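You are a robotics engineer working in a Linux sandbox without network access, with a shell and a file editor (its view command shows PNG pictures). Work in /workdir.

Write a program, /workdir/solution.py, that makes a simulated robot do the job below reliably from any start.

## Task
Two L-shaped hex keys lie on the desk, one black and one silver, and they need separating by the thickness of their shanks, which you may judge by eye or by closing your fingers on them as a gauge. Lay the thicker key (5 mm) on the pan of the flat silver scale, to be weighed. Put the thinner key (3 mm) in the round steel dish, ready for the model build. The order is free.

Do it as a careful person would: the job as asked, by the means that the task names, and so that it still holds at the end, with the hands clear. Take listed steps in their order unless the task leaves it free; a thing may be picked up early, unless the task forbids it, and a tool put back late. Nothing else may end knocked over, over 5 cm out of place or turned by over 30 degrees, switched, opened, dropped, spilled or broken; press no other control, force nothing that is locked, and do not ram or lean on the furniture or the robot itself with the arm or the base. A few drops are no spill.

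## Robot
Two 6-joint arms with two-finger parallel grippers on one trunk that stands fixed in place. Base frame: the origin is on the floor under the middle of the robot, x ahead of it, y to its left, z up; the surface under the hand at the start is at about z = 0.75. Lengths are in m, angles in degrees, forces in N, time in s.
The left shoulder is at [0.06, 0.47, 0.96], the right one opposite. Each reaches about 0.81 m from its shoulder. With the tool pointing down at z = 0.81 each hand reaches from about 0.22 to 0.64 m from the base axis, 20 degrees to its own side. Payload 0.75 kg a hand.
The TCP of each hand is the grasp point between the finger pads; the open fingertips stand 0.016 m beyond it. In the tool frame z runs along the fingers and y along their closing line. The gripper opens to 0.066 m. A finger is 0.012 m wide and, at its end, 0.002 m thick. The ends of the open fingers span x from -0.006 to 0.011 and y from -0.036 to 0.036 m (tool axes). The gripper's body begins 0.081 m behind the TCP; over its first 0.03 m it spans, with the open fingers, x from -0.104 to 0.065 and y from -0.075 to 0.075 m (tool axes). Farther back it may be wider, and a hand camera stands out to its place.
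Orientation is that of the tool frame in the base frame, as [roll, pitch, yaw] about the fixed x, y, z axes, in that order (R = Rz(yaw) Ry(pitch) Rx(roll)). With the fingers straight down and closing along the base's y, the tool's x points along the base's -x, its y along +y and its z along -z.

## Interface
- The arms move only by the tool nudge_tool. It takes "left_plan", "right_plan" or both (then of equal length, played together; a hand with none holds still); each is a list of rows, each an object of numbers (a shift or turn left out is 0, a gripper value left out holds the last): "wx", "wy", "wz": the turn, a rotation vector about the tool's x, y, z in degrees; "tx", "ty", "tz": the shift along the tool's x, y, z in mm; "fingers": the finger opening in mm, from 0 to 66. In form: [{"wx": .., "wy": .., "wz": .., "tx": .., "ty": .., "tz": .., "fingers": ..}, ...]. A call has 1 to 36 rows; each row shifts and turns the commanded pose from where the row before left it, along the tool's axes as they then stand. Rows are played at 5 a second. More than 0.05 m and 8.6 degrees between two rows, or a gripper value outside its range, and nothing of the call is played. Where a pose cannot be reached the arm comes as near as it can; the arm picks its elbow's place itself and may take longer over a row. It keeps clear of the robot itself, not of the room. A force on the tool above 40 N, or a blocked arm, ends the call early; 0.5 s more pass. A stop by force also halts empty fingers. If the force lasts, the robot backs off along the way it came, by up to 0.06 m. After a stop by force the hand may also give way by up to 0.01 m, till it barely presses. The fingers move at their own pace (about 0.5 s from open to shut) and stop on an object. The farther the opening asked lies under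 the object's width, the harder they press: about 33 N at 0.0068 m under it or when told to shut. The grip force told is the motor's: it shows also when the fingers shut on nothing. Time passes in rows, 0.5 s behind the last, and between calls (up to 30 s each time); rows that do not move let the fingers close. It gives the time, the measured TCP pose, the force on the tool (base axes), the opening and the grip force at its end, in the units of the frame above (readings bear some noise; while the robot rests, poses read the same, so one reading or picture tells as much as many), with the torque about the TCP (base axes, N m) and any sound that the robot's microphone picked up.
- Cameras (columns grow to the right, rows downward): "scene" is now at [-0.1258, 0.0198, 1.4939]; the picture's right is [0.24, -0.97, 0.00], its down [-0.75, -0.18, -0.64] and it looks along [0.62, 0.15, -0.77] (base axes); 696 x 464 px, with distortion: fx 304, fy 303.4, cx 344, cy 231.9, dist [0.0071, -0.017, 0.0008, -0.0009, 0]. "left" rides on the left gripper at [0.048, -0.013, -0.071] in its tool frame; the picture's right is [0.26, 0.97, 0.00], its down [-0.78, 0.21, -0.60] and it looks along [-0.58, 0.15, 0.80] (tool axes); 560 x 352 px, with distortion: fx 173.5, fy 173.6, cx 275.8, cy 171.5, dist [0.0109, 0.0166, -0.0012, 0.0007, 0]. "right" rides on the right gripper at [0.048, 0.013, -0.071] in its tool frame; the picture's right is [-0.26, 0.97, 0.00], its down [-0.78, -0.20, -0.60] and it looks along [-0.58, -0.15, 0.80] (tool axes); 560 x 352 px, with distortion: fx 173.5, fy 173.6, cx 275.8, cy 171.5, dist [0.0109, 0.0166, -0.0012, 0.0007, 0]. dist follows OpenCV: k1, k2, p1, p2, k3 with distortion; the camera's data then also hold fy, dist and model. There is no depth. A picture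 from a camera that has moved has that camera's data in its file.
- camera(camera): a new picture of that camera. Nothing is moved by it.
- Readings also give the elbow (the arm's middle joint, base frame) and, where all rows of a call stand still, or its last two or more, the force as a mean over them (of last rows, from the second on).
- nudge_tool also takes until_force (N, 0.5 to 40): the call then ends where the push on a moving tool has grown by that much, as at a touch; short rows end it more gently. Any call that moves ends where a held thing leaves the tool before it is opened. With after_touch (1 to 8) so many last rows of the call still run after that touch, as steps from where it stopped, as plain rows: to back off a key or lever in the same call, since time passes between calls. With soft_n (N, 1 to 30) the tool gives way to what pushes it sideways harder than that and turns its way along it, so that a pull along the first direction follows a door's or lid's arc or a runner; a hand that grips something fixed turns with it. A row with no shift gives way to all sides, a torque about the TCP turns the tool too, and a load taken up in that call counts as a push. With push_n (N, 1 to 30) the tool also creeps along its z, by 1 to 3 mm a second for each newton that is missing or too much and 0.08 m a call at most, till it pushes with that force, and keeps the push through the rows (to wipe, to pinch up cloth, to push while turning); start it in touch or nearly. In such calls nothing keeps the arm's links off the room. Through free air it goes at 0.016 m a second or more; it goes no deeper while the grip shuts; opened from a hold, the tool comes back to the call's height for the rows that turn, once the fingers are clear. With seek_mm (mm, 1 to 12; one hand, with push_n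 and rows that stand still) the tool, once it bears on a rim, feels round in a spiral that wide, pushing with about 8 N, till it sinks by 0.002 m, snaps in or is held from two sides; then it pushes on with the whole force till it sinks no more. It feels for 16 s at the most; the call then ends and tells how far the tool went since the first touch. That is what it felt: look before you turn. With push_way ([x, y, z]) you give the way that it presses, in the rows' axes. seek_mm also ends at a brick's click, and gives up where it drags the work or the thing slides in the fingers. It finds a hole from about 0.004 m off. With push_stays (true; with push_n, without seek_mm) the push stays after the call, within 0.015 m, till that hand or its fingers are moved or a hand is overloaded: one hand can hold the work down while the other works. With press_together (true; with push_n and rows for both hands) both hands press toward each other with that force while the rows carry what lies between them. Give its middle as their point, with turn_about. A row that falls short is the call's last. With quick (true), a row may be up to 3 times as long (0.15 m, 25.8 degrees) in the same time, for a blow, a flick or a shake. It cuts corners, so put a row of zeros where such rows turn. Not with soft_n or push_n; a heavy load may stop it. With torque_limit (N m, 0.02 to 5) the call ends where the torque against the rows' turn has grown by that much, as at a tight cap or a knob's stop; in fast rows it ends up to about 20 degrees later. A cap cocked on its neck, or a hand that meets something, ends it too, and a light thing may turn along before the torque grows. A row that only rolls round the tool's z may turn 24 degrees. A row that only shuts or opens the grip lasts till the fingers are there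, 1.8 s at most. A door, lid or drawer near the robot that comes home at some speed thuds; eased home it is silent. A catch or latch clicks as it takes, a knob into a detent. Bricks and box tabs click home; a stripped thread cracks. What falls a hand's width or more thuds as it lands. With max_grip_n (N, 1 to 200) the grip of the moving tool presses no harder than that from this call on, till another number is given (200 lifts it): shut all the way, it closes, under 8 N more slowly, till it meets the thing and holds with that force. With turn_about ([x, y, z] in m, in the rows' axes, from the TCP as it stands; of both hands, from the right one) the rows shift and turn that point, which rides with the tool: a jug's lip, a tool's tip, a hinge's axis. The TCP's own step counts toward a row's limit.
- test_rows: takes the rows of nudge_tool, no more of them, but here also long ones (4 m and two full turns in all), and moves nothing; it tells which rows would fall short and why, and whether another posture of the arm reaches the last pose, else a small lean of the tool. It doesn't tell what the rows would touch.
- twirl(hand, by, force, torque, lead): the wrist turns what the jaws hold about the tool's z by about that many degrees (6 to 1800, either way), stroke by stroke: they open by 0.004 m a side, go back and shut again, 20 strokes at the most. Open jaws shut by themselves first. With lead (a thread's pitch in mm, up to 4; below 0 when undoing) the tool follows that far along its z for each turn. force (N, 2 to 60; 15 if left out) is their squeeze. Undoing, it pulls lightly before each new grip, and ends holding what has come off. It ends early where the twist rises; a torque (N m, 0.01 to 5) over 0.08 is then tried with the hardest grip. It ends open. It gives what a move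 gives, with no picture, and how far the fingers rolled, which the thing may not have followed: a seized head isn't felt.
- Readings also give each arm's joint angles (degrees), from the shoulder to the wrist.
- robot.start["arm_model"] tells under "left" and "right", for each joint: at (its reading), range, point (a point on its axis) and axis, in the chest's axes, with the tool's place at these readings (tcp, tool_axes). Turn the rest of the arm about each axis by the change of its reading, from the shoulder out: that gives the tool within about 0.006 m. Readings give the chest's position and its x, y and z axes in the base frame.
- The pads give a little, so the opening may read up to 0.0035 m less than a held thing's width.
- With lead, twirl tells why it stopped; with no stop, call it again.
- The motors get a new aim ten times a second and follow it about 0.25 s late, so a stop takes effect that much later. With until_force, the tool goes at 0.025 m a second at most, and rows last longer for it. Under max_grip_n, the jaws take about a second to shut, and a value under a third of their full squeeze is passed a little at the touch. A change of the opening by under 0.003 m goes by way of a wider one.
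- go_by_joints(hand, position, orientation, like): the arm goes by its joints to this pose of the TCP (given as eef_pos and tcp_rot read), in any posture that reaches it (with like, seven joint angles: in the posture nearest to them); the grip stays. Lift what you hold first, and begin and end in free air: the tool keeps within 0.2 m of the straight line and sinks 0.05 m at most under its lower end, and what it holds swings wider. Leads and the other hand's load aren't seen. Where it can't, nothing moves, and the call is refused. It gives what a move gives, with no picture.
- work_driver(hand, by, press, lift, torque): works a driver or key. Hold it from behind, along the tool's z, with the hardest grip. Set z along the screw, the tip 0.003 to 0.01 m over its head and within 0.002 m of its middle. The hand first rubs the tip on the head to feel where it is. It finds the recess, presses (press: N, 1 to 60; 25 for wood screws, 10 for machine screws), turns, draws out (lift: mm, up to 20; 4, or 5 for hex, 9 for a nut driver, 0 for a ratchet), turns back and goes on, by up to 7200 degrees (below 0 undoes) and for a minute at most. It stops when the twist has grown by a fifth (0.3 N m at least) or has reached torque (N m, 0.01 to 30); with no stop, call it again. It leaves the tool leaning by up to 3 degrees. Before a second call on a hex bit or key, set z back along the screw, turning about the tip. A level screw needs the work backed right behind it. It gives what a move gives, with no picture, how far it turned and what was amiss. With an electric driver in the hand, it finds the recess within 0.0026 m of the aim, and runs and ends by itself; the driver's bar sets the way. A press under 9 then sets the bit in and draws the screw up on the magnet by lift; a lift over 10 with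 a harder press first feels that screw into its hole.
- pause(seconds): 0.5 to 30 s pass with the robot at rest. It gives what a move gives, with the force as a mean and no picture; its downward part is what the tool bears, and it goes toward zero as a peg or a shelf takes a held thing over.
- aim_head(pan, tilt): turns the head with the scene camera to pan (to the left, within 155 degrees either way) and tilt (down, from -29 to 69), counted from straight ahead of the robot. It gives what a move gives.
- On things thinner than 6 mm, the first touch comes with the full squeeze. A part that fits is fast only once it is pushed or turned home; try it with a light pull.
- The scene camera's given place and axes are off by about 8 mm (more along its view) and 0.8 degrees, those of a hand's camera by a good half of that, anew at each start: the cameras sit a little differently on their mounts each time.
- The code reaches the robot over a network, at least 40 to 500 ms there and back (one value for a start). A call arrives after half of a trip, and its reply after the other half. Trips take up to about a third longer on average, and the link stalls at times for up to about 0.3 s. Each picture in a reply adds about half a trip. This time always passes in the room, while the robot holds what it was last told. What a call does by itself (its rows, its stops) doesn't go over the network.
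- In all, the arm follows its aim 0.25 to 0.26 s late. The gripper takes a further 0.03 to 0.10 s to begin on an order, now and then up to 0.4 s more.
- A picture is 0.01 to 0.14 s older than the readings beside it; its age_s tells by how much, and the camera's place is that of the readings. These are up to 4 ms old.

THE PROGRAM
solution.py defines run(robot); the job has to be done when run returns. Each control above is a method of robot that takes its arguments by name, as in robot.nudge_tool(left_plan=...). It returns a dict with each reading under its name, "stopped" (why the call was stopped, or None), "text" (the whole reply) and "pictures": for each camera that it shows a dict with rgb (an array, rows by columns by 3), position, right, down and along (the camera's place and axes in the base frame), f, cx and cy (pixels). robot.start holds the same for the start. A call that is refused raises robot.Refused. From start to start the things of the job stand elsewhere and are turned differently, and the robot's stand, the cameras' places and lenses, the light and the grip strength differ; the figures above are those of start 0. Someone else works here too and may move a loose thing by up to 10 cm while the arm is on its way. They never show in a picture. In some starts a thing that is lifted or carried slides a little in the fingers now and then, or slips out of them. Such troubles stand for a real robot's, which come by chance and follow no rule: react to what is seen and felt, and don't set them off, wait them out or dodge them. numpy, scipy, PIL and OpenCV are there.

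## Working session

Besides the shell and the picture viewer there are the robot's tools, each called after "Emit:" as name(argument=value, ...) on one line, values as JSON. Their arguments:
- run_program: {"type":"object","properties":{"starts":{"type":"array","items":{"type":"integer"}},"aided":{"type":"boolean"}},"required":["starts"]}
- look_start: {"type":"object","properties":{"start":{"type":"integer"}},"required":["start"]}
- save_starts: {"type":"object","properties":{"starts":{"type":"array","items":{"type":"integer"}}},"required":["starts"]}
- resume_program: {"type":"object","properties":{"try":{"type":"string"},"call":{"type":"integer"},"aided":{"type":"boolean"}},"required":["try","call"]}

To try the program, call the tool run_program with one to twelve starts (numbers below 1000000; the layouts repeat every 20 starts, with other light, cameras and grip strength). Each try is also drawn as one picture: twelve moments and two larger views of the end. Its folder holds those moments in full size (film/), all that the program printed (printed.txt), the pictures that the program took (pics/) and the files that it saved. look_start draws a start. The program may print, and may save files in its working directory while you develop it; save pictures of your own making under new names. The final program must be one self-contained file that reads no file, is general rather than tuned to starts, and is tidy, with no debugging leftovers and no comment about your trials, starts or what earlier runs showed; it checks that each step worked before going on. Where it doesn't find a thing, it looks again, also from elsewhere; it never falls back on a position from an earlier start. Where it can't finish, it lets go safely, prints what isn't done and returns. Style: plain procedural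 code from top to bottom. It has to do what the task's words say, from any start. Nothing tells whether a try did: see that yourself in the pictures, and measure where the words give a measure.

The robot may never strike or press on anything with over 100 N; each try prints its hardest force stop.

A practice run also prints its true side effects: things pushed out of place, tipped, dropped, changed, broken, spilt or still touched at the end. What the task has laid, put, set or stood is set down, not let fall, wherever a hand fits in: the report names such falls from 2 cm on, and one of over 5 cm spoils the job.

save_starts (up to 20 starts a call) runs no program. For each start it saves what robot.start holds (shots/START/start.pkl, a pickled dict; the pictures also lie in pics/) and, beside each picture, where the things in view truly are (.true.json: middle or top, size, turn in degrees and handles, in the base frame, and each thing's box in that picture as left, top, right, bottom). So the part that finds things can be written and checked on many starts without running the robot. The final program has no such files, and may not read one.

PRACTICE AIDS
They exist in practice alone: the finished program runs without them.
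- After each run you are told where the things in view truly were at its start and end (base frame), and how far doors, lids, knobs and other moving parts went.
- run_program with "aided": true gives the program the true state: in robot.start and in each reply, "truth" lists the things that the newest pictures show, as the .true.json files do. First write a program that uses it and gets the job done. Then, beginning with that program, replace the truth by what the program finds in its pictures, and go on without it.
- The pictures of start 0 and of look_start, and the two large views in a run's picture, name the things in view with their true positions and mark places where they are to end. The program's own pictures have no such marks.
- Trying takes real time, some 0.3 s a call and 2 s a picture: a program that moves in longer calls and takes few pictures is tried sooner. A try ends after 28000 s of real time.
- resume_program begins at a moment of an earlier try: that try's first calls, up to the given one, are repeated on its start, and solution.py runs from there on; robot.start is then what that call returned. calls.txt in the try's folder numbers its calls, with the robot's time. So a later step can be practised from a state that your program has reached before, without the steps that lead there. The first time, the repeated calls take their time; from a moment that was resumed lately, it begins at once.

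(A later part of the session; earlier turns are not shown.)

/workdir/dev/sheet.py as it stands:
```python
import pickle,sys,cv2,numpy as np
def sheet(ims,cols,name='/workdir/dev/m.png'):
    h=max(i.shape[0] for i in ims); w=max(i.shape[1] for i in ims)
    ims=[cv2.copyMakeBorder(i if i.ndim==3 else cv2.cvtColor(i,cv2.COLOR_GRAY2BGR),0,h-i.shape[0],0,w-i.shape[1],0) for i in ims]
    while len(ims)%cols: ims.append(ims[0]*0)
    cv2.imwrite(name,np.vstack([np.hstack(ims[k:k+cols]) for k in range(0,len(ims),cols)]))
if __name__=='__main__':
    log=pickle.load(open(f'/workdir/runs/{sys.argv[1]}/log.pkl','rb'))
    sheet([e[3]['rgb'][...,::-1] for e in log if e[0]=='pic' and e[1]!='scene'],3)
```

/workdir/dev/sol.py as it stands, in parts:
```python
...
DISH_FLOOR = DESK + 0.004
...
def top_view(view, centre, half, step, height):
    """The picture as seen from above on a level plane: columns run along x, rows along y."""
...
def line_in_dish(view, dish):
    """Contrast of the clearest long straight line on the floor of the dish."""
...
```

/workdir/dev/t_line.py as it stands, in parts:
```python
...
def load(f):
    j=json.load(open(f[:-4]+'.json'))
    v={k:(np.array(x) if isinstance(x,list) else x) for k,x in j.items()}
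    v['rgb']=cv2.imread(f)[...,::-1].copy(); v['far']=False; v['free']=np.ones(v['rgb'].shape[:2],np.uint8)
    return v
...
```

```bash
cd /workdir/dev; cat part3.py; cat dishlooks.py; cat debug.py
```

```text
def head_picture(robot, state, pan, tilt):
    """A picture whose camera place is shifted so that it agrees with what the hands have seen."""
    state["reading"] = robot.aim_head(pan=pan, tilt=tilt)
    view = robot.camera(camera="scene")["pictures"]["scene"]
    position = view["position"] + np.r_[state["head_offset"], 0]
    return dict(view, far=True, position=position, free=np.ones(view["rgb"].shape[:2], np.uint8))


def hand_picture(robot, state, hand):
    """A picture whose camera place is set right against the hand's own fingers."""
    view = robot.camera(camera=hand)["pictures"][hand]
    tcp, axes = tool_pose(state["reading"], hand)
    width = opening(state, hand)
    if width > 0.05:
        state["mount"][hand] = max(state["mount"][hand], mount_error(view, tcp, axes, width), key=lambda m: m[1])
    view = dict(view, far=False, position=view["position"] + axes @ state["mount"][hand][0])
    return dict(view, free=past_fingers(view, tcp, axes, width))


def spot(view, thing, half=0.14, known=False):
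    """The thing as this picture shows it, or None. For a key that has not moved, a poorer fit will do.

    A key has to fit better than one of the other size, unless it is `known` which one it is."""
    kind = thing["kind"]
    kinds = tuple(THICKNESS) if kind in THICKNESS and not known else (kind,)
    for found in find(view, kinds, thing["at"], half, thing["height"], thing, thing["aslant"]):
        unmoved = np.exp(-(distance(found["at"], thing["at"]) / 0.02) ** 2) if kind in THICKNESS else 0
        if found["kind"] == kind and found["score"] > SURE[kind] * (1 - 0.3 * unmoved):
            return {**thing, **found}
    return None


# ---------------------------------------------------------------- moving

def rows_to(start, goal, step):
    change = goal - start
    angle = abs(change[3]) + np.hypot(*change[4:])
    count = int(max(np.linalg.norm(change[:3]) / step, angle / 7.5)) + 1
    frames = [(p[:3] - pose_axes(p) @ PINCH, pose_axes(p)) for p in np.linspace(start, goal, count + 1)]
    rows = []
    for (tcp, axes), (next_tcp, next_axes) in zip(frames, frames[1:]):
        shift = axes.T @ (next_tcp - tcp) * 1000
        twist = Rotation.from_matrix(axes.T @ next_axes).as_rotvec(degrees=True)
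        rows.append(dict(zip(("tx", "ty", "tz", "wx", "wy", "wz"), map(float, (*shift, *twist)))))
    return rows


# The soft joints trail their command. The shoulder does so by degrees, and differently up and down:
# these two lags are measured as the arm moves, and the command leads by them.

def shoulder_lag(state, hand):
    return joint_angles(hand, state["aim"][hand])[1] - joint_angles(hand, measured(state, hand))[1]


def with_lag(state, hand, lag):
    """The present command, changed at the shoulder alone so that it leads by this much."""
    angles = joint_angles(hand, state["aim"][hand])
    angles[1] += lag - shoulder_lag(state, hand)
    return joint_pose(hand, angles)


def command(robot, state, hand, stations, fingers=(), step=0.03, rest=1):
    """Moves the commanded pose through the stations and the fingers through their openings. False if cut short."""
    path = [state["aim"][hand], *stations]
    rows = [row for start, goal in zip(path, stations) for row in rows_to(start, goal, step)]
    rows += [{} for _ in range(rest)]
    for row, width in zip(rows, np.atleast_1d(fingers)):
        row["fingers"] = float(width)
    for first in range(0, len(rows), 36):
        reading = state["reading"] = robot.nudge_tool(**{hand + "_plan": rows[first:first + 36]})
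        if reading["stopped"] or "out of reach" in reading["text"]:
            state["aim"][hand] = measured(state, hand)
            if not reading["stopped"]:
                way = "up" if joint_angles(hand, path[-1])[1] > joint_angles(hand, path[0])[1] else "down"
                state["aim"][hand] = with_lag(state, hand, state["lags"][hand][way])
            return False
    state["aim"][hand] = path[-1]
    return True


def go(robot, state, hand, pose, fingers=(), tolerance=0.012, step=0.03):
    """Brings the fingertips to a pose; gives up when stopped for the second time."""
    wanted, lead, lags = joint_angles(hand, pose), np.zeros(6), state["lags"][hand]
    stops = 0
    for _ in range(5):
        travel = (wanted - joint_angles(hand, measured(state, hand)))[1]
        way = "up" if travel > 0 else "down"
        lead[1] = lags[way] if abs(travel) > 0.3 else shoulder_lag(state, hand) + travel
        stations = [with_lag(state, hand, lead[1]), joint_pose(hand, wanted + lead)]
        if command(robot, state, hand, stations, fingers, step):
            lead += wanted - joint_angles(hand, measured(state, hand))
            if 0.3 < abs(travel) < 15:
                lags[way] = np.clip(lead[1], *((0, 4) if way == "up" else (-2.5, 1.5)))
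        else:
            stops += 1
        if stops > 1 or np.linalg.norm((measured(state, hand) - pose)[:3]) < tolerance:
            break


def touch_down(robot, state, hand, surface):
    """Sinks in small steps till the hand stops following. Gives how far over the surface that was."""
    lag = state["lags"][hand]["down"]
    heights = [measured(state, hand)[2]]
    aim = with_lag(state, hand, min(lag, shoulder_lag(state, hand)))
    while heights[-1] > surface - 0.025 and len(heights) < 25:
        aim = raised(aim, -0.003)
        if not command(robot, state, hand, [aim], rest=0):
            break
        heights.append(measured(state, hand)[2])
        under_way = heights[0] - heights[-1] > 0.004 or shoulder_lag(state, hand) < lag - 1.2
        stalled = under_way and len(heights) > 2 and heights[-3] - heights[-1] < 0.0015
        pressing = state["reading"][hand + "_wrist_force"][2] > 16 and heights[-2] - heights[-1] < 0.002
        if stalled or pressing:
            break
    return heights[-1] - surface


def ease_off(robot, state, hand):
    """Takes the weight off the fingertips without lifting them."""
    lags = state["lags"][hand]
    command(robot, state, hand, [with_lag(state, hand, 0.6 * lags["down"] + 0.4 * lags["up"])], rest=0)


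def rise(robot, state, hand, height):
    pose = measured(state, hand)
    if pose[2] < height - 0.015:
        inward = -0.15 * (height - pose[2]) * unit(bearing(hand, pose))
        go(robot, state, hand, pose + [*inward, height - pose[2], 0, 0, 0], tolerance=0.02)


def park(robot, state, hand):
    """Takes the empty hand up and aside, out of the head camera's view of the work."""
    pose = np.array([0.3, 0.9 * SHOULDER[hand][1], 0.98, 0, 0, 0])
    if np.linalg.norm(measured(state, hand)[:3] - pose[:3]) > 0.04:
        rise(robot, state, hand, DESK + 0.13)
        go(robot, state, hand, pose, WIDE, tolerance=0.03, step=0.04)


# ---------------------------------------------------------------- choosing poses

def platform_gap(poses):
    """How much nearer to the robot's platform the hand could come."""
    x, _, z, heading, lean_x, _ = poses.T
    return x - 0.1 * np.radians(lean_x) - 0.022 * abs(unit(heading)[1]) + 0.4 * (z - DESK) - PLATFORM


def strain(hand, poses):
    """Grows as the arm stretches out, winds up its wrist or nears the platform; over 20 a pose is of no use."""
    span = np.linalg.norm(wrist_place(hand, poses), axis=1)
    winding = abs(poses[:, 3] - bearing(hand, poses.T))
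    gap = platform_gap(poses)
    effort = (np.maximum(span - 0.56, 0) / 0.018) ** 2 + (winding / 200) ** 2 + (np.minimum(gap - 0.01, 0) / 0.007) ** 2
    return effort + 30 * ((span > 0.592) | (winding > 150) | (gap < 0))


def easiest(hand, poses, costs):
    """The best of these poses and its cost, or no pose if the arm cannot work in any."""
    costs = costs + np.maximum(strain(hand, poses), strain(hand, raised(poses, 0.03)))
    best = np.argmin(costs)
    return (poses[best] if costs[best] < 20 else None), costs[best]


def grip_line(key):
    """Where the key is to be held, and the way that it runs there."""
    part, share = key["hold"]
    start, end = key["points"][part:part + 2]
    return start + share * (end - start), direction(start, end)


def outside(place, points):
    """How far these points lie outside the outline of the scale or the dish."""
    if place["kind"] == "dish":
        return np.linalg.norm(points - place["at"], axis=1) - DISH_RADIUS
    return np.max(abs((points - place["at"]) @ level_axes(place["yaw"]).T) - SCALE_HALF, axis=1)


def finger_room(state, key):
    """How far the open fingertips stay from the edges of the scale and the dish, and from the button."""
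    at, yaw = grip_line(key)
    tips = at + np.array(list(itertools.product((-0.007, 0.007), (-0.015, 0, 0.015)))) @ level_axes(yaw)
    room = ROOM
    for place in state["places"].values():
        gaps = outside(place, tips)
        room = min(room, max(gaps.min(), -gaps.max()))
        if place["kind"] == "scale":
            button = place["at"] + BUTTON @ level_axes(place["yaw"])
            room = min(room, 3 * (np.linalg.norm(tips - button, axis=1).min() - 0.016))
    return room


def with_hold(state, key):
    """The key with a hold that is in reach, leaves the fingers room and has not just failed."""
    options = [dict(key, hold=hold) for hold in HOLDS]
    rooms = np.array([finger_room(state, option) for option in options])
    doubts = [sum(distance(grip_line(option)[0], at) < 0.01 for at in state["tried"])
              + 5 * all(grip_pose(hand, option)[0] is None for hand in SHOULDER) for option in options]
    best = options[np.argmax(rooms - 0.002 * np.arange(len(HOLDS)) - 0.015 * np.array(doubts))]
    return dict(best, at_edge=rooms.min() < ROOM)


def grip_pose(hand, key, present=None):
    """Fingers across the key, as upright as the reach allows and not far from the present heading."""
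    flip, pitch, roll = np.array(list(itertools.product((0, 180), range(-24, 25, 3), range(-14, 15, 2)))).T
    at, yaw = grip_line(key)
    heading = bearing(hand, at) + wrap(yaw + flip - bearing(hand, at))
    poses = np.c_[np.tile([*at, key["height"] - 0.002], (len(flip), 1)), heading, leaning(heading, pitch, roll)]
    turning = 0 if present is None else ((heading - present) / 400) ** 2
    shallow = 0.001 * roll / THICKNESS[key["kind"]]     # rolling lifts one fingertip off the desk
    return easiest(hand, poses, (pitch / 12) ** 2 + shallow ** 2 + turning)


def target(place):
    """Where on a place the middle of the key belongs, and how far toward the arm it may lie instead."""
    if place["kind"] == "scale":
        return np.array([*(place["at"] + PAN_OFFSET * unit(place["yaw"])), SCALE_TOP]), 0.016
    return np.array([*place["at"], DISH_FLOOR if place["kind"] == "dish" else DESK]), 0.0


def lay_pose(hand, key, grip, place):
    """Lays the held part level on the place; for reach, the hand may roll about it with the other part up."""
    middle, slack = target(place)
    outward = bearing(hand, middle)
    along, across = level_axes(grip[3]) @ ([0.5, 0.1, 0.4] @ key["points"] - grip_line(key)[0])
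    options = itertools.product(range(-150, 151, 10), (-4, 0, 4), range(0, 37, 2), (0, 0.5 * slack, slack))
    turn, pitch, roll, nearer = np.array(list(options)).T
    heading = outward + turn
    at = middle[:2] - np.outer(nearer, unit(outward)) - (along * unit(heading) + across * unit(heading + 90)).T
    held_pitch, held_roll = pitch_and_roll(grip, grip[3])
    full_roll = held_roll + np.sign(across) * roll
    poses = np.c_[at, np.full(len(turn), middle[2]), heading, leaning(heading, held_pitch + pitch, full_roll)]
    lifted = roll * max(abs(across) / 0.013, 1)
    costs = (pitch / 4) ** 2 + (lifted / 16) ** 2 + (nearer / 0.012) ** 2 + ((heading - grip[3]) / 150) ** 2
    return easiest(hand, poses, costs + 30 * (abs(full_roll) > 30))


def look_pose(hand, thing, away):
    """The hand points just short of the thing from this far away, which keeps the fingers from hiding it."""
    outward = bearing(hand, thing["at"])
    lean = np.arange(0, 41, 2.0)
    back = np.outer(away * (np.sin(np.radians(lean)) + 0.1), unit(outward))
    poses = np.c_[thing["at"] - back, thing["height"] + away * np.cos(np.radians(lean)),
                  np.full(len(lean), outward), np.outer(lean, unit(outward))]
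    return poses[np.argmin(strain(hand, poses) + (lean / 20) ** 2)]


def other(hand):
    return "left" if hand == "right" else "right"


def nearest_hand(thing):
    return min(SHOULDER, key=lambda hand: distance(SHOULDER[hand], thing["at"]))


def picking_hand(key, layer):
    """The hand that is to lay the key, unless the key lies too far from it."""
    return layer if grip_pose(layer, key)[1] < max(EASY, grip_pose(other(layer), key)[1]) else other(layer)


# ---------------------------------------------------------------- looking

def look_over(robot, state, pan, tilt):
    for hand in SHOULDER:
        park(robot, state, hand)
    return head_picture(robot, state, pan, tilt)


def look_from(robot, state, hand, thing, away):
    park(robot, state, other(hand))
    rise(robot, state, hand, DESK + 0.09)
    go(robot, state, hand, look_pose(hand, thing, away), WIDE, tolerance=0.03, step=0.04)
    return hand_picture(robot, state, hand)


def with_height(state, view, key):
    """A key that lies wholly or partly on the scale is measured again at that height."""
    scale = state["places"].get("scale")
    share = np.clip(0.5 - outside(scale, key["points"]) / 0.02, 0, 1).mean() if scale else 0
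    if share == 0:
        return key
    key = dict(key, height=key["height"] + share * (SCALE_TOP - DESK))
    return spot(view, key, 0.03, known=True) or key


def candidates(state, view, kind, centre, half):
    """What may be the thing in this picture, the likeliest first."""
    left_at = state["left_at"].get(kind)
    kinds = tuple(THICKNESS) if kind in THICKNESS else (kind,)
    things = []
    for thing in find(view, kinds, centre, half, SEEN_AT[kind], aslant=left_at is not None):
        if thing["kind"] != kind or thing["score"] < 0.7 * SURE[kind]:
            continue
        if kind in THICKNESS:
            thing = with_hold(state, with_height(state, view, thing))
        if left_at is not None:
            strayed = distance(thing["at"], left_at)
            thing["score"] += 0.2 * np.exp(-(strayed / 0.07) ** 2) - 0.15 * (strayed > STRAY)
        things.append(thing)
    return [(thing, view) for thing in sorted(things, key=lambda t: -t["score"])]


def look_around(robot, state, kind, at):
    """What is likeliest to be the thing, as a hand sees the desk around this point."""
    area = {"at": np.array(at), "height": DESK}
    view = look_from(robot, state, nearest_hand(area), area, 0.2)
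    return candidates(state, view, kind, area["at"], 0.18)[:1]


def sightings(robot, state, kind, overview):
    """Yields what may be the thing, with its picture: from the head in several directions, then from the hands."""
    doubtful = []
    for gaze in HEAD_VIEWS:
        view = overview if gaze == HEAD_VIEWS[0] else look_over(robot, state, *gaze)
        seen = candidates(state, view, kind, *WORK_AREA)
< truncated lines 314-324 >
...fell against an edge."""
    same = distance(thing["at"], guess["at"]) < 0.05
    if thing["kind"] in THICKNESS and not (thing["bent"] or (same and guess["aslant"] and guess["at_edge"])):
        return False
    return thing["score"] + (guess["score"] if same else 0.7 * thing["score"]) > 2.2 * SURE[thing["kind"]]


def locate(robot, state, kind, overview, layer=None):
    """Finds a thing and, unless it is the scale in plain view, confirms it from close by.

    Gives the thing, its picture, the hand that is to go there, and the first sighting."""
    checked = []
    for guess, view in sightings(robot, state, kind, overview):
        hand = picking_hand(guess, layer) if layer else nearest_hand(guess)
        if kind == "scale" and guess["score"] > SURE[kind]:
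            return guess, view, hand, guess
        if all(distance(guess["at"], earlier["at"]) > 0.03 or guess["score"] > earlier["score"] + 0.1
               for earlier in checked):
            checked.append(guess)
            for away in (0.12, 0.22):
                view = look_from(robot, state, hand, guess, away)
                thing = spot(view, guess)
                if thing and confirms(thing, guess):
                    return thing, view, hand, guess
    print(f"The {NAME[kind]} is not to be seen.")
    return None, None, None, None


def free_spot(overview, giver):
    """A bare patch of the desk where one hand can leave a key for the other, or None."""
    step = 0.003
    light, seen, corner = top_view(overview, *WORK_AREA, step, DESK)
    steep = slopes(cv2.GaussianBlur(light, (0, 0), 1.0), 1.0)[0]
    bare = (steep < 0.025) & (light > np.percentile(light, 75) - 0.45) & (seen > 0)
    room = cv2.distanceTransform(np.pad(bare.astype(np.uint8), 1), cv2.DIST_L2, 5)[1:-1, 1:-1] * step
    rows, columns = np.nonzero(room > 0.045)
    if len(rows) == 0:
        return None
    spots = corner + step * np.c_[columns, rows]
    giving, taking = (np.hypot(*(spots - SHOULDER[hand][:2]).T) for hand in (giver, other(giver)))
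    cost = np.maximum(np.maximum(giving - 0.04, taking), 0.54) - 2 * np.minimum(room[rows, columns], 0.075)
    return {"kind": "desk", "at": spots[np.argmin(cost + np.maximum(PLATFORM + 0.08 - spots[:, 0], 0))], "far": True}


def within(place, key):
    """Whether all of the key is in the dish or on the scale's pan."""
    if place["kind"] == "dish":
        return outside(place, key["points"]).max() < 0
    return np.all(abs((key["points"] - target(place)[0][:2]) @ level_axes(place["yaw"]).T) < PAN_HALF)


def lies_on(view, kind, place):
    """Whether the picture shows the key lying where it belongs."""
    if place["kind"] == "dish":
        return line_in_dish(view, place) > LINE
    keys = find(view, (kind,), target(place)[0][:2], 0.07, SCALE_TOP + 0.002)
    return any(key["score"] > SURE[kind] and within(place, key) for key in keys)


# ---------------------------------------------------------------- handling

def holds(state, hand):
    return EMPTY < opening(state, hand) < 0.008


def line_up(robot, state, hand, key):
    """Brings the open fingers just over the key, by eye. Gives the key and the grip pose, or None, None."""
    low = False
    for _ in range(7):
        grip = grip_pose(hand, key, measured(state, hand)[3])[0]
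        if grip is None:
            break
        hover = max(0.018, DISH_RIM + 0.012 - grip[2] if key["at_edge"] or key["aslant"] else 0)
        above = raised(grip, hover if low else 0.05)
        go(robot, state, hand, above, NARROW if low else WIDE, tolerance=0.003 if low else 0.008)
        found = spot(hand_picture(robot, state, hand), key, 0.022, known=True)
        if found is None and not (key["aslant"] and key["at_edge"]):    # an edge may hide part of a fallen key
            break
        key, here = found or key, measured(state, hand)
        at, yaw = grip_line(key)
        along, across = abs(level_axes(here[3]) @ (at - here[:2]))
        askew = abs(wrap(2 * (yaw - here[3]))) / 2
        if low and across < 0.004 and along < 0.007 and askew < 6:
            return key, np.r_[here[:2], grip[2], here[3:]]
        low = np.hypot(along, across) < 0.02 and askew < 20
    print(f"The fingers could not be lined up with the {NAME[key['kind']]}; looking again.")
    return None, None


def pinch(robot, state, hand, thickness):
    """Shuts the resting fingers. They can jam on the desk, so the full squeeze comes last and under little load."""
    resting = raised(state["aim"][hand], 0.002)
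    ease_off(robot, state, hand)
    command(robot, state, hand, [], CLOSING[:3], rest=4)
    command(robot, state, hand, [resting])
    command(robot, state, hand, [], [width for width in CLOSING[3:] if width > 1000 * thickness], rest=3)
    load = state["reading"][hand + "_wrist_force"][2]
    command(robot, state, hand, [raised(state["aim"][hand], np.clip(0.0002 * load, 0, 0.004))])
    if not command(robot, state, hand, [], SHUT, rest=4):
        command(robot, state, hand, [], SHUT, rest=4)


def let_go(robot, state, hand):
    """Opens the resting fingers a little and backs away along them."""
    ease_off(robot, state, hand)
    command(robot, state, hand, [], 13, rest=4)
    pose = measured(state, hand)
    go(robot, state, hand, np.r_[pose[:3] - 0.04 * pose_axes(pose)[:, 2], pose[3:]], tolerance=0.015, step=0.012)


def draw_out(robot, state, hand, key):
    """Slides a key on the desk away from the scale or the dish, since it may reach under their overhang."""
    pose = measured(state, hand)
    for place in state["places"].values():
        beside = pose[2] < DESK + 0.01 and outside(place, pose[None, :2])[0] > -0.005
        if beside and outside(place, np.vstack([key["points"], key["at"]])).min() < 0.01:
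            away = 0.045 * (key["at"] - place["at"]) / distance(key["at"], place["at"])
            go(robot, state, hand, pose + [*away, 0.002, 0, 0, 0], step=0.01)


def pick_up(robot, state, hand, key, grip):
    """Shuts the fingers on the shank and gauges it. Gives the height to carry it at, or None."""
    gap = touch_down(robot, state, hand, grip[2])
    if gap < 0.016:
        pinch(robot, state, hand, THICKNESS[key["kind"]])
        gauged = "thick" if opening(state, hand) > GAUGE else "thin"
        propped = key["aslant"] and key["at_edge"]      # it then sits deeper in the pads and reads too thin
        if holds(state, hand) and (gauged == key["kind"] or (propped and gauged == "thin")):
            print(f"Holding the {NAME[key['kind']]}; the fingers read {1000 * opening(state, hand):.1f} mm.")
            draw_out(robot, state, hand, key)
            return CARRY + np.clip(gap, 0 if key["at_edge"] else -0.008, 0.008)
    print(f"No good grip on the {NAME[key['kind']]}.")
    let_go(robot, state, hand)
    return None


def carry(robot, state, hand, pose, height):
    """Lifts the key and takes it low over the desk to above a pose, its shank level. False if it is lost."""
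    start, goal = (np.r_[p[:2], height, p[3], pitch_and_roll(p, p[3])] for p in (measured(state, hand), pose))
    count = int(max(distance(start, goal) / 0.06, abs(goal[3] - start[3]) / 35)) + 1
    for station in np.linspace(start, goal, count + 1):
        station[4:] = leaning(*station[3:])
        wrist = wrist_place(hand, station)
        station[:3] -= wrist * max(1 - 0.592 / np.linalg.norm(wrist), 0)
        station[0] -= min(platform_gap(station), 0)
        go(robot, state, hand, station, tolerance=0.008, step=0.015)
        if not holds(state, hand):
            print("The key slipped from the fingers.")
            return False
    return True


def set_down(robot, state, hand, pose, highest):
    """Lowers the key till it rests and lets go. False if it meets something at the wrong height."""
    go(robot, state, hand, raised(pose, 0.018), tolerance=0.004)
    if holds(state, hand) and not -0.014 < touch_down(robot, state, hand, pose[2]) < highest and holds(state, hand):
        return False
    let_go(robot, state, hand)
    return True


def lay(robot, state, hand, key, grip, height, place):
    """Carries the key over the place, looks whether that has moved, and sets it down. False if it did not."""
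    for _ in range(3):
        pose = lay_pose(hand, key, grip, place)[0]
        if pose is None or not carry(robot, state, hand, pose, height):
            return False
        found = None
        if place["kind"] != "desk":
            view = head_picture(robot, state, *HEAD_VIEWS[0]) if place["far"] else hand_picture(robot, state, hand)
            found = spot(view, place)
        shift, place = (found or place)["at"] - place["at"], found or place
        if np.hypot(*shift) < 0.015:
            highest = 0.014 if place["kind"] == "dish" else 0.022
            return set_down(robot, state, hand, pose + [*shift, 0, 0, 0, 0], highest)
    return False


def put_away(robot, state, hand):
    """Sets a held key down where the hand is."""
    if holds(state, hand):
        touch_down(robot, state, hand, DESK)
        let_go(robot, state, hand)


def transfer(robot, state, hand, key, grip, place):
    """Picks the key up and lays it on the place; where it cannot be laid, it is put back."""
    height = pick_up(robot, state, hand, key, grip)
    if height is None:
        return
    state["tried"].clear()
    if not lay(robot, state, hand, key, grip, height, place) and holds(state, hand):
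        carry(robot, state, hand, grip, height)
        put_away(robot, state, hand)
    state["left_at"][key["kind"]] = measured(state, hand)[:2]


# ---------------------------------------------------------------- the job

def shifted(place, offset):
    """A place that the head saw, moved by this offset."""
    return dict(place, at=place["at"] + offset) if place and place["far"] else place


def deliver(robot, state, kind):
    """True if the key lies on its place. If not, one go at taking it there, or to where that can be done from."""
    overview = look_over(robot, state, *HEAD_VIEWS[0])
    place, view, layer, first_seen = locate(robot, state, PLACE[kind], overview)
    if place is None:
        return False
    state["places"][place["kind"]] = first_seen
    if kind in state["left_at"] and lies_on(view, kind, place):
        return True

    key, _, hand, first_seen = locate(robot, state, kind, overview, layer)
    if key is None:
        return False
    if within(place, key):
        return True
    if hand == layer and picking_hand(key, layer) != layer:
        hand = other(layer)
        key = spot(look_from(robot, state, hand, key, 0.12), key) or key
    state["tried"].append(grip_line(key)[0])
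    key, grip = line_up(robot, state, hand, key)
    if key is None:
        return False

    # Head and hand place the key a little differently; the same then holds for a place that the head saw.
    difference = key["at"] - first_seen["at"] if first_seen["far"] else np.zeros(2)
    offset = np.clip(difference, -0.04, 0.04)
    state["head_offset"] = state["head_offset"] + offset
    state["places"] = {name: shifted(seen, offset) for name, seen in state["places"].items()}
    if np.any(offset != difference):
        print(f"The {NAME[kind]} may have been moved; looking again.")
        return False

    place = shifted(place, offset)
    if hand != layer or lay_pose(hand, key, grip, place)[0] is None:
        place = shifted(free_spot(overview, hand), offset)
    if place and lay_pose(hand, key, grip, place)[0] is not None:
        transfer(robot, state, hand, key, grip, place)
    return False


def run(robot):
    state = {
        "reading": robot.start,
        "lags": {hand: {"up": 1.6, "down": -0.4} for hand in SHOULDER},     # of each shoulder, in degrees
        "mount": {hand: (np.zeros(3), 0.3) for hand in SHOULDER},           # each hand camera's error, and its fit
        "head_offset": np.zeros(2),
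        "places": {},           # the scale and the dish as last seen
        "left_at": {},          # where a hand last let go of each key, or lost it
        "tried": [],            # holds that have not led to a grip
    }
    state["aim"] = {hand: measured(state, hand) for hand in SHOULDER}
    done, in_a_row = dict.fromkeys(THICKNESS, False), 0
    try:
        for kind in ROUNDS * list(THICKNESS):
            done[kind] = deliver(robot, state, kind)
            in_a_row = in_a_row + 1 if done[kind] else 0
            if in_a_row == len(done):
                break
    except robot.Refused as refusal:
        print(f"The robot refused a call: {refusal}")
    for hand in SHOULDER:
        put_away(robot, state, hand)
        park(robot, state, hand)
    for kind in THICKNESS:
        print(f"{'Done' if done[kind] else 'Not done'}: the {NAME[kind]} to the {NAME[PLACE[kind]]}.")

# ---- harness: extra looks at the dish before and after
_run2 = run
_SHOTS = []
_deliver = deliver
def _looks(robot, state, tag):
    overview = look_over(robot, state, *HEAD_VIEWS[0])
    dish, view, hand, _ = locate(robot, state, "dish", overview)
    _SHOTS.append((tag, 0.12, 0, view, dish))
    for away, turn in ((0.05, 0), (0.05, 70), (0.03, 0)):
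        pose = look_pose(hand, dish, away)
        pose[3] += turn
        go(robot, state, hand, pose, WIDE, tolerance=0.01)
        view = hand_picture(robot, state, hand)
        _SHOTS.append((tag, away, turn, view, spot(view, dish, 0.03) or dict(dish, score=0)))
    _pk.dump(_SHOTS, open("shots.pkl", "wb"))
def deliver(robot, state, kind):
    if kind == "thin" and not _SHOTS: _looks(robot, state, "empty")
    elif kind == "thin" and "thin" in state["left_at"] and len(_SHOTS) == 4: _looks(robot, state, "full")
    return _deliver(robot, state, kind)


# ---- development wrapper
import pickle as _pk, copy as _cp
_LOG = []
def _wrap(name):
    f = globals()[name]
    def g(*a, **k):
        st = next((x for x in a if isinstance(x, dict) and "aim" in x), None)
        args = [_cp.deepcopy(x) for x in a if x is not st and isinstance(x, (str, int, float, tuple, list, np.ndarray, dict, type(None))) and not (isinstance(x, dict) and "rgb" in x)]
        _LOG.append(("in", name, args))
        out = f(*a, **k)
        snap = None
        if st:
            r = st["reading"]
            snap = dict(t=r["time_s"], stopped=r["stopped"], truth=r.get("truth"), aim=_cp.deepcopy(st["aim"]), mount=_cp.deepcopy(st["mount"]), lags=_cp.deepcopy(st["lags"]), meas={h: measured(st, h) for h in SHOULDER},
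                        reading={k2: v for k2, v in r.items() if k2 not in ("pictures", "truth")})
        _LOG.append(("out", name, args, _cp.deepcopy(out), snap))
        return out
    globals()[name] = g
for _n in "command go touch_down head_picture hand_picture find line_up pick_up carry set_down let_go lay lies_on pinch deliver look_from park free_spot line_in_dish with_hold draw_out".split():
    if _n in globals(): _wrap(_n)
_run = run
def run(robot):
    try:
        _run(robot)
    finally:
        _pk.dump(_LOG, open("log.pkl", "wb"))
```

```bash
cd /workdir/dev; sed -n 305,332p part3.py; cat t_close.py; python3 t_close.py 034
```

```text
    return candidates(state, view, kind, area["at"], 0.18)[:1]


def sightings(robot, state, kind, overview):
    """Yields what may be the thing, with its picture: from the head in several directions, then from the hands."""
    doubtful = []
    for gaze in HEAD_VIEWS:
        view = overview if gaze == HEAD_VIEWS[0] else look_over(robot, state, *gaze)
        seen = candidates(state, view, kind, *WORK_AREA)
        yield from (pair for pair in seen[:2] if pair[0]["score"] > 1.1 * SURE[kind])
        doubtful += seen
    if kind in state["left_at"]:
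        yield from look_around(robot, state, kind, state["left_at"][kind])
    yield from sorted(doubtful, key=lambda pair: -pair[0]["score"])[:5]
    for at in SEARCH_GRID:
        yield from look_around(robot, state, kind, at)


def confirms(thing, guess):
    """Whether a close look bears a guess out. A key has to show its short leg, unless it fell against an edge."""
    same = distance(thing["at"], guess["at"]) < 0.05
    if thing["kind"] in THICKNESS and not (thing["bent"] or (same and guess["aslant"] and guess["at_edge"])):
        return False
    return thing["score"] + (guess["score"] if same else 0.7 * thing["score"]) > 2.2 * SURE[thing["kind"]]


def locate(robot, state, kind, overview, layer=None):
    """Finds a thing and, unless it is the scale in plain view, confirms it from close by.
import pickle,glob,sys,numpy as np
from sol import bearing,wrap,unit
for p in sys.argv[1:]:
  for f in sorted(glob.glob(f'/workdir/runs/{p}_*/log.pkl')):
    log=pickle.load(open(f,'rb')); st=[]; seq=None
    for e in log:
        if e[0]=='in':
            st.append(e[1])
            if e[1]=='pick_up': seq=[]; kind=e[2][1]['kind']
            continue
        st.pop()
        if st and st[-1] in ('pick_up','pinch') and e[1] in('touch_down','command'):
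            h=e[2][0]; s=e[4]; m=s['meas'][h]
            seq.append((m[2]*1000,s['reading'][h+'_wrist_force'][2],s['reading'][h+'_gripper_width']*1000,'S' if s['stopped'] else ''))
        if e[1]=='pick_up':
            z0=seq[0][0]
            print(f.split('/')[-2][:3],f.split('start')[-1][:-8].rjust(4),kind[:5].ljust(5),'ok' if e[3] else 'NO',' '.join(f"{z-z0:+.1f}/{F:2.0f}{S}" for z,F,w,S in seq[1:]),f"w={seq[-3][2]:.1f} {seq[-2][2]:.1f} {seq[-1][2]:.1f} grip {s['reading'][h+'_gripper_force']} turn={wrap(m[3]-bearing(h,m)):.0f}")
034 1003 thin  ok +0.0/ 5 -0.1/-1 -0.1/12 -0.3/14 -0.3/ 8 -0.2/ 6 w=4.3 4.5 2.1 grip 24.9 turn=-32
034 1003 thick ok +0.0/ 2 -0.2/ 2 -0.2/ 8 -0.4/ 7 -0.4/ 7 -0.2/ 6 w=7.7 7.7 4.8 grip 25.8 turn=25
034 1006 thin  ok -0.1/ 1 +0.1/-1 -0.0/15 -0.0/15 +0.1/ 9 -0.0/ 8 w=5.4 5.4 2.2 grip 21.5 turn=33
034 1006 thick ok +3.7/ 2 +3.6/ 2 -0.0/ 7 -0.4/10 -0.4/ 7 -0.1/ 6 w=7.8 7.8 5.0 grip 22.3 turn=-24
034 1013 thin  ok -0.2/ 6 +0.3/-1 +0.1/ 8 -0.0/ 8 -0.0/ 6 -0.0/ 8 w=4.4 4.4 2.1 grip 20.6 turn=19
034 1013 thick ok -0.1/ 6 +0.1/ 0 +0.1/12 -0.2/12 -0.2/ 9 -0.2/ 9 w=7.6 7.6 5.0 grip 20.0 turn=26
034 1019 thick ok +0.2/ 2 -0.1/-1 -0.4/ 9 -0.3/ 8 -0.3/ 5 -0.3/ 5 w=8.4 8.4 4.8 grip 30.9 turn=10
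034 1019 thin  ok -0.1/ 6 +0.1/ 1 -0.0/ 9 -0.0/12 +0.2/ 9 +0.3/ 7 w=3.9 3.9 2.1 grip 30.8 turn=45
034 1019 thick ok +0.2/ 3 +0.1/ 2 -0.1/10 -0.0/10 +0.1/ 8 +0.1/ 8 w=8.7 8.4 4.8 grip 30.7 turn=14
034 1021 thick ok -0.1/ 7 +0.2/-1 -0.0/ 8 +0.1/ 8 +0.1/ 8 +0.1/ 7 w=7.8 7.7 4.8 grip 33.0 turn=-69
034 1021 thin  ok -0.1/ 3 -0.0/-0 -0.0/ 8 -0.3/ 8 -0.3/ 7 -0.3/ 7 w=3.6 3.6 2.0 grip 32.3 turn=-14
034 1030 thin  ok +0.1/ 8 +0.2/ 2 +0.0/ 5 +0.2/ 4 +0.1/ 1 +0.1/ 3 w=3.4 3.4 1.8 grip 33.4 turn=75
034 1030 thick ok +0.1/ 9 -0.3/ 4 -0.6/ 7 -0.9/10 -0.8/ 8 -0.8/ 7 w=7.6 7.6 4.8 grip 32.9 turn=27
034 1036 thin  ok -0.1/ 4 +0.2/ 1 +0.1/ 8 -0.1/10 -0.1/ 8 -0.1/ 7 w=4.5 4.5 1.9 grip 33.4 turn=1
034 1036 thick ok -0.1/ 5 +0.1/ 0 +0.1/12 -0.3/ 7S -0.0/-0 +0.3/ 1 w=8.5 11.5 4.6 grip 33.0 turn=-88
034   76 thick ok -0.1/ 6 +0.3/ 2 +0.4/11 +0.1/13 +0.2/10 +0.1/ 5 w=9.2 8.8 4.8 grip 32.7 turn=-67
034   76 thin  ok +0.0/ 1 +0.2/ 0 -0.0/ 6 -0.1/ 7 -0.1/ 8 -0.0/ 7 w=5.2 5.0 2.0 grip 33.2 turn=-1
```

```bash
cd /workdir/dev; cat > t_shots.py <<'E'
import pickle,glob,sys
from sol import *
import sheet
ims=[]
for d in sorted(glob.glob('../runs/034_start*')):
    try: S=pickle.load(open(d+'/shots.pkl','rb'))
    except Exception as e: print(d,e); continue
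    print(d[-14:], ' | '.join(f"{t[0]} {a} {tu}: {line_in_dish(v,dish):.4f} s{dish['score']:.2f}" for t,a,tu,v,dish in S))
    for t,a,tu,v,dish in S:
        l=top_view(v,dish['at'],(0.06,0.06),0.0007,DISH_FLOOR+0.002)[0]
        l=np.clip((l-np.percentile(l,1))/(np.percentile(l,99)-np.percentile(l,1)),0,1)*255
        ims.append(cv2.resize(l.astype(np.uint8),(170,170)))
rows=[np.hstack(ims[i:i+8]) for i in range(0,len(ims)-7,8)]
cv2.imwrite('m.png',np.vstack(rows))
E
python3 t_shots.py
```

```text
/034_start1003 e 0.12 0: 0.0041 s0.43 | e 0.05 0: 0.0067 s0.47 | e 0.05 70: 0.0042 s0.50 | e 0.03 0: 0.0065 s0.42 | f 0.12 0: 0.0643 s0.49 | f 0.05 0: 0.0688 s0.47 | f 0.05 70: 0.0329 s0.49 | f 0.03 0: 0.0747 s0.45
/034_start1006 e 0.12 0: 0.0021 s0.51 | e 0.05 0: 0.0024 s0.52 | e 0.05 70: 0.0038 s0.53 | e 0.03 0: 0.0045 s0.52 | f 0.12 0: 0.0222 s0.50 | f 0.05 0: 0.0556 s0.52 | f 0.05 70: 0.0577 s0.52 | f 0.03 0: 0.0514 s0.52
/034_start1013 e 0.12 0: 0.0036 s0.42 | e 0.05 0: 0.0027 s0.44 | e 0.05 70: 0.0016 s0.47 | e 0.03 0: 0.0029 s0.42 | f 0.12 0: 0.0365 s0.46 | f 0.05 0: 0.0536 s0.45 | f 0.05 70: 0.0390 s0.49 | f 0.03 0: 0.0723 s0.45
/034_start1019 e 0.12 0: 0.0025 s0.48 | e 0.05 0: 0.0045 s0.51 | e 0.05 70: 0.0070 s0.52 | e 0.03 0: 0.0050 s0.52 | f 0.12 0: 0.0095 s0.51 | f 0.05 0: 0.0297 s0.53 | f 0.05 70: 0.0260 s0.52 | f 0.03 0: 0.0426 s0.50
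/034_start1021 e 0.12 0: 0.0023 s0.53 | e 0.05 0: 0.0024 s0.56 | e 0.05 70: 0.0052 s0.57 | e 0.03 0: 0.0029 s0.54 | f 0.12 0: 0.0094 s0.55 | f 0.05 0: 0.0192 s0.56 | f 0.05 70: 0.0288 s0.57 | f 0.03 0: 0.0185 s0.54
/034_start1030 e 0.12 0: 0.0055 s0.44 | e 0.05 0: 0.0050 s0.48 | e 0.05 70: 0.0066 s0.55 | e 0.03 0: 0.0054 s0.45 | f 0.12 0: 0.0160 s0.49 | f 0.05 0: 0.0290 s0.50 | f 0.05 70: 0.0102 s0.56 | f 0.03 0: 0.0343 s0.49
/034_start1036 e 0.12 0: 0.0027 s0.47 | e 0.05 0: 0.0034 s0.51 | e 0.05 70: 0.0058 s0.52 | e 0.03 0: 0.0038 s0.49 | f 0.12 0: 0.0172 s0.54 | f 0.05 0: 0.0170 s0.51 | f 0.05 70: 0.0411 s0.51 | f 0.03 0: 0.0183 s0.51
ns/034_start76 e 0.12 0: 0.0049 s0.49 | e 0.05 0: 0.0041 s0.51 | e 0.05 70: 0.0023 s0.51 | e 0.03 0: 0.0025 s0.51 | f 0.12 0: 0.0280 s0.48 | f 0.05 0: 0.0546 s0.52 | f 0.05 70: 0.0918 s0.51 | f 0.03 0: 0.0806 s0.51
```

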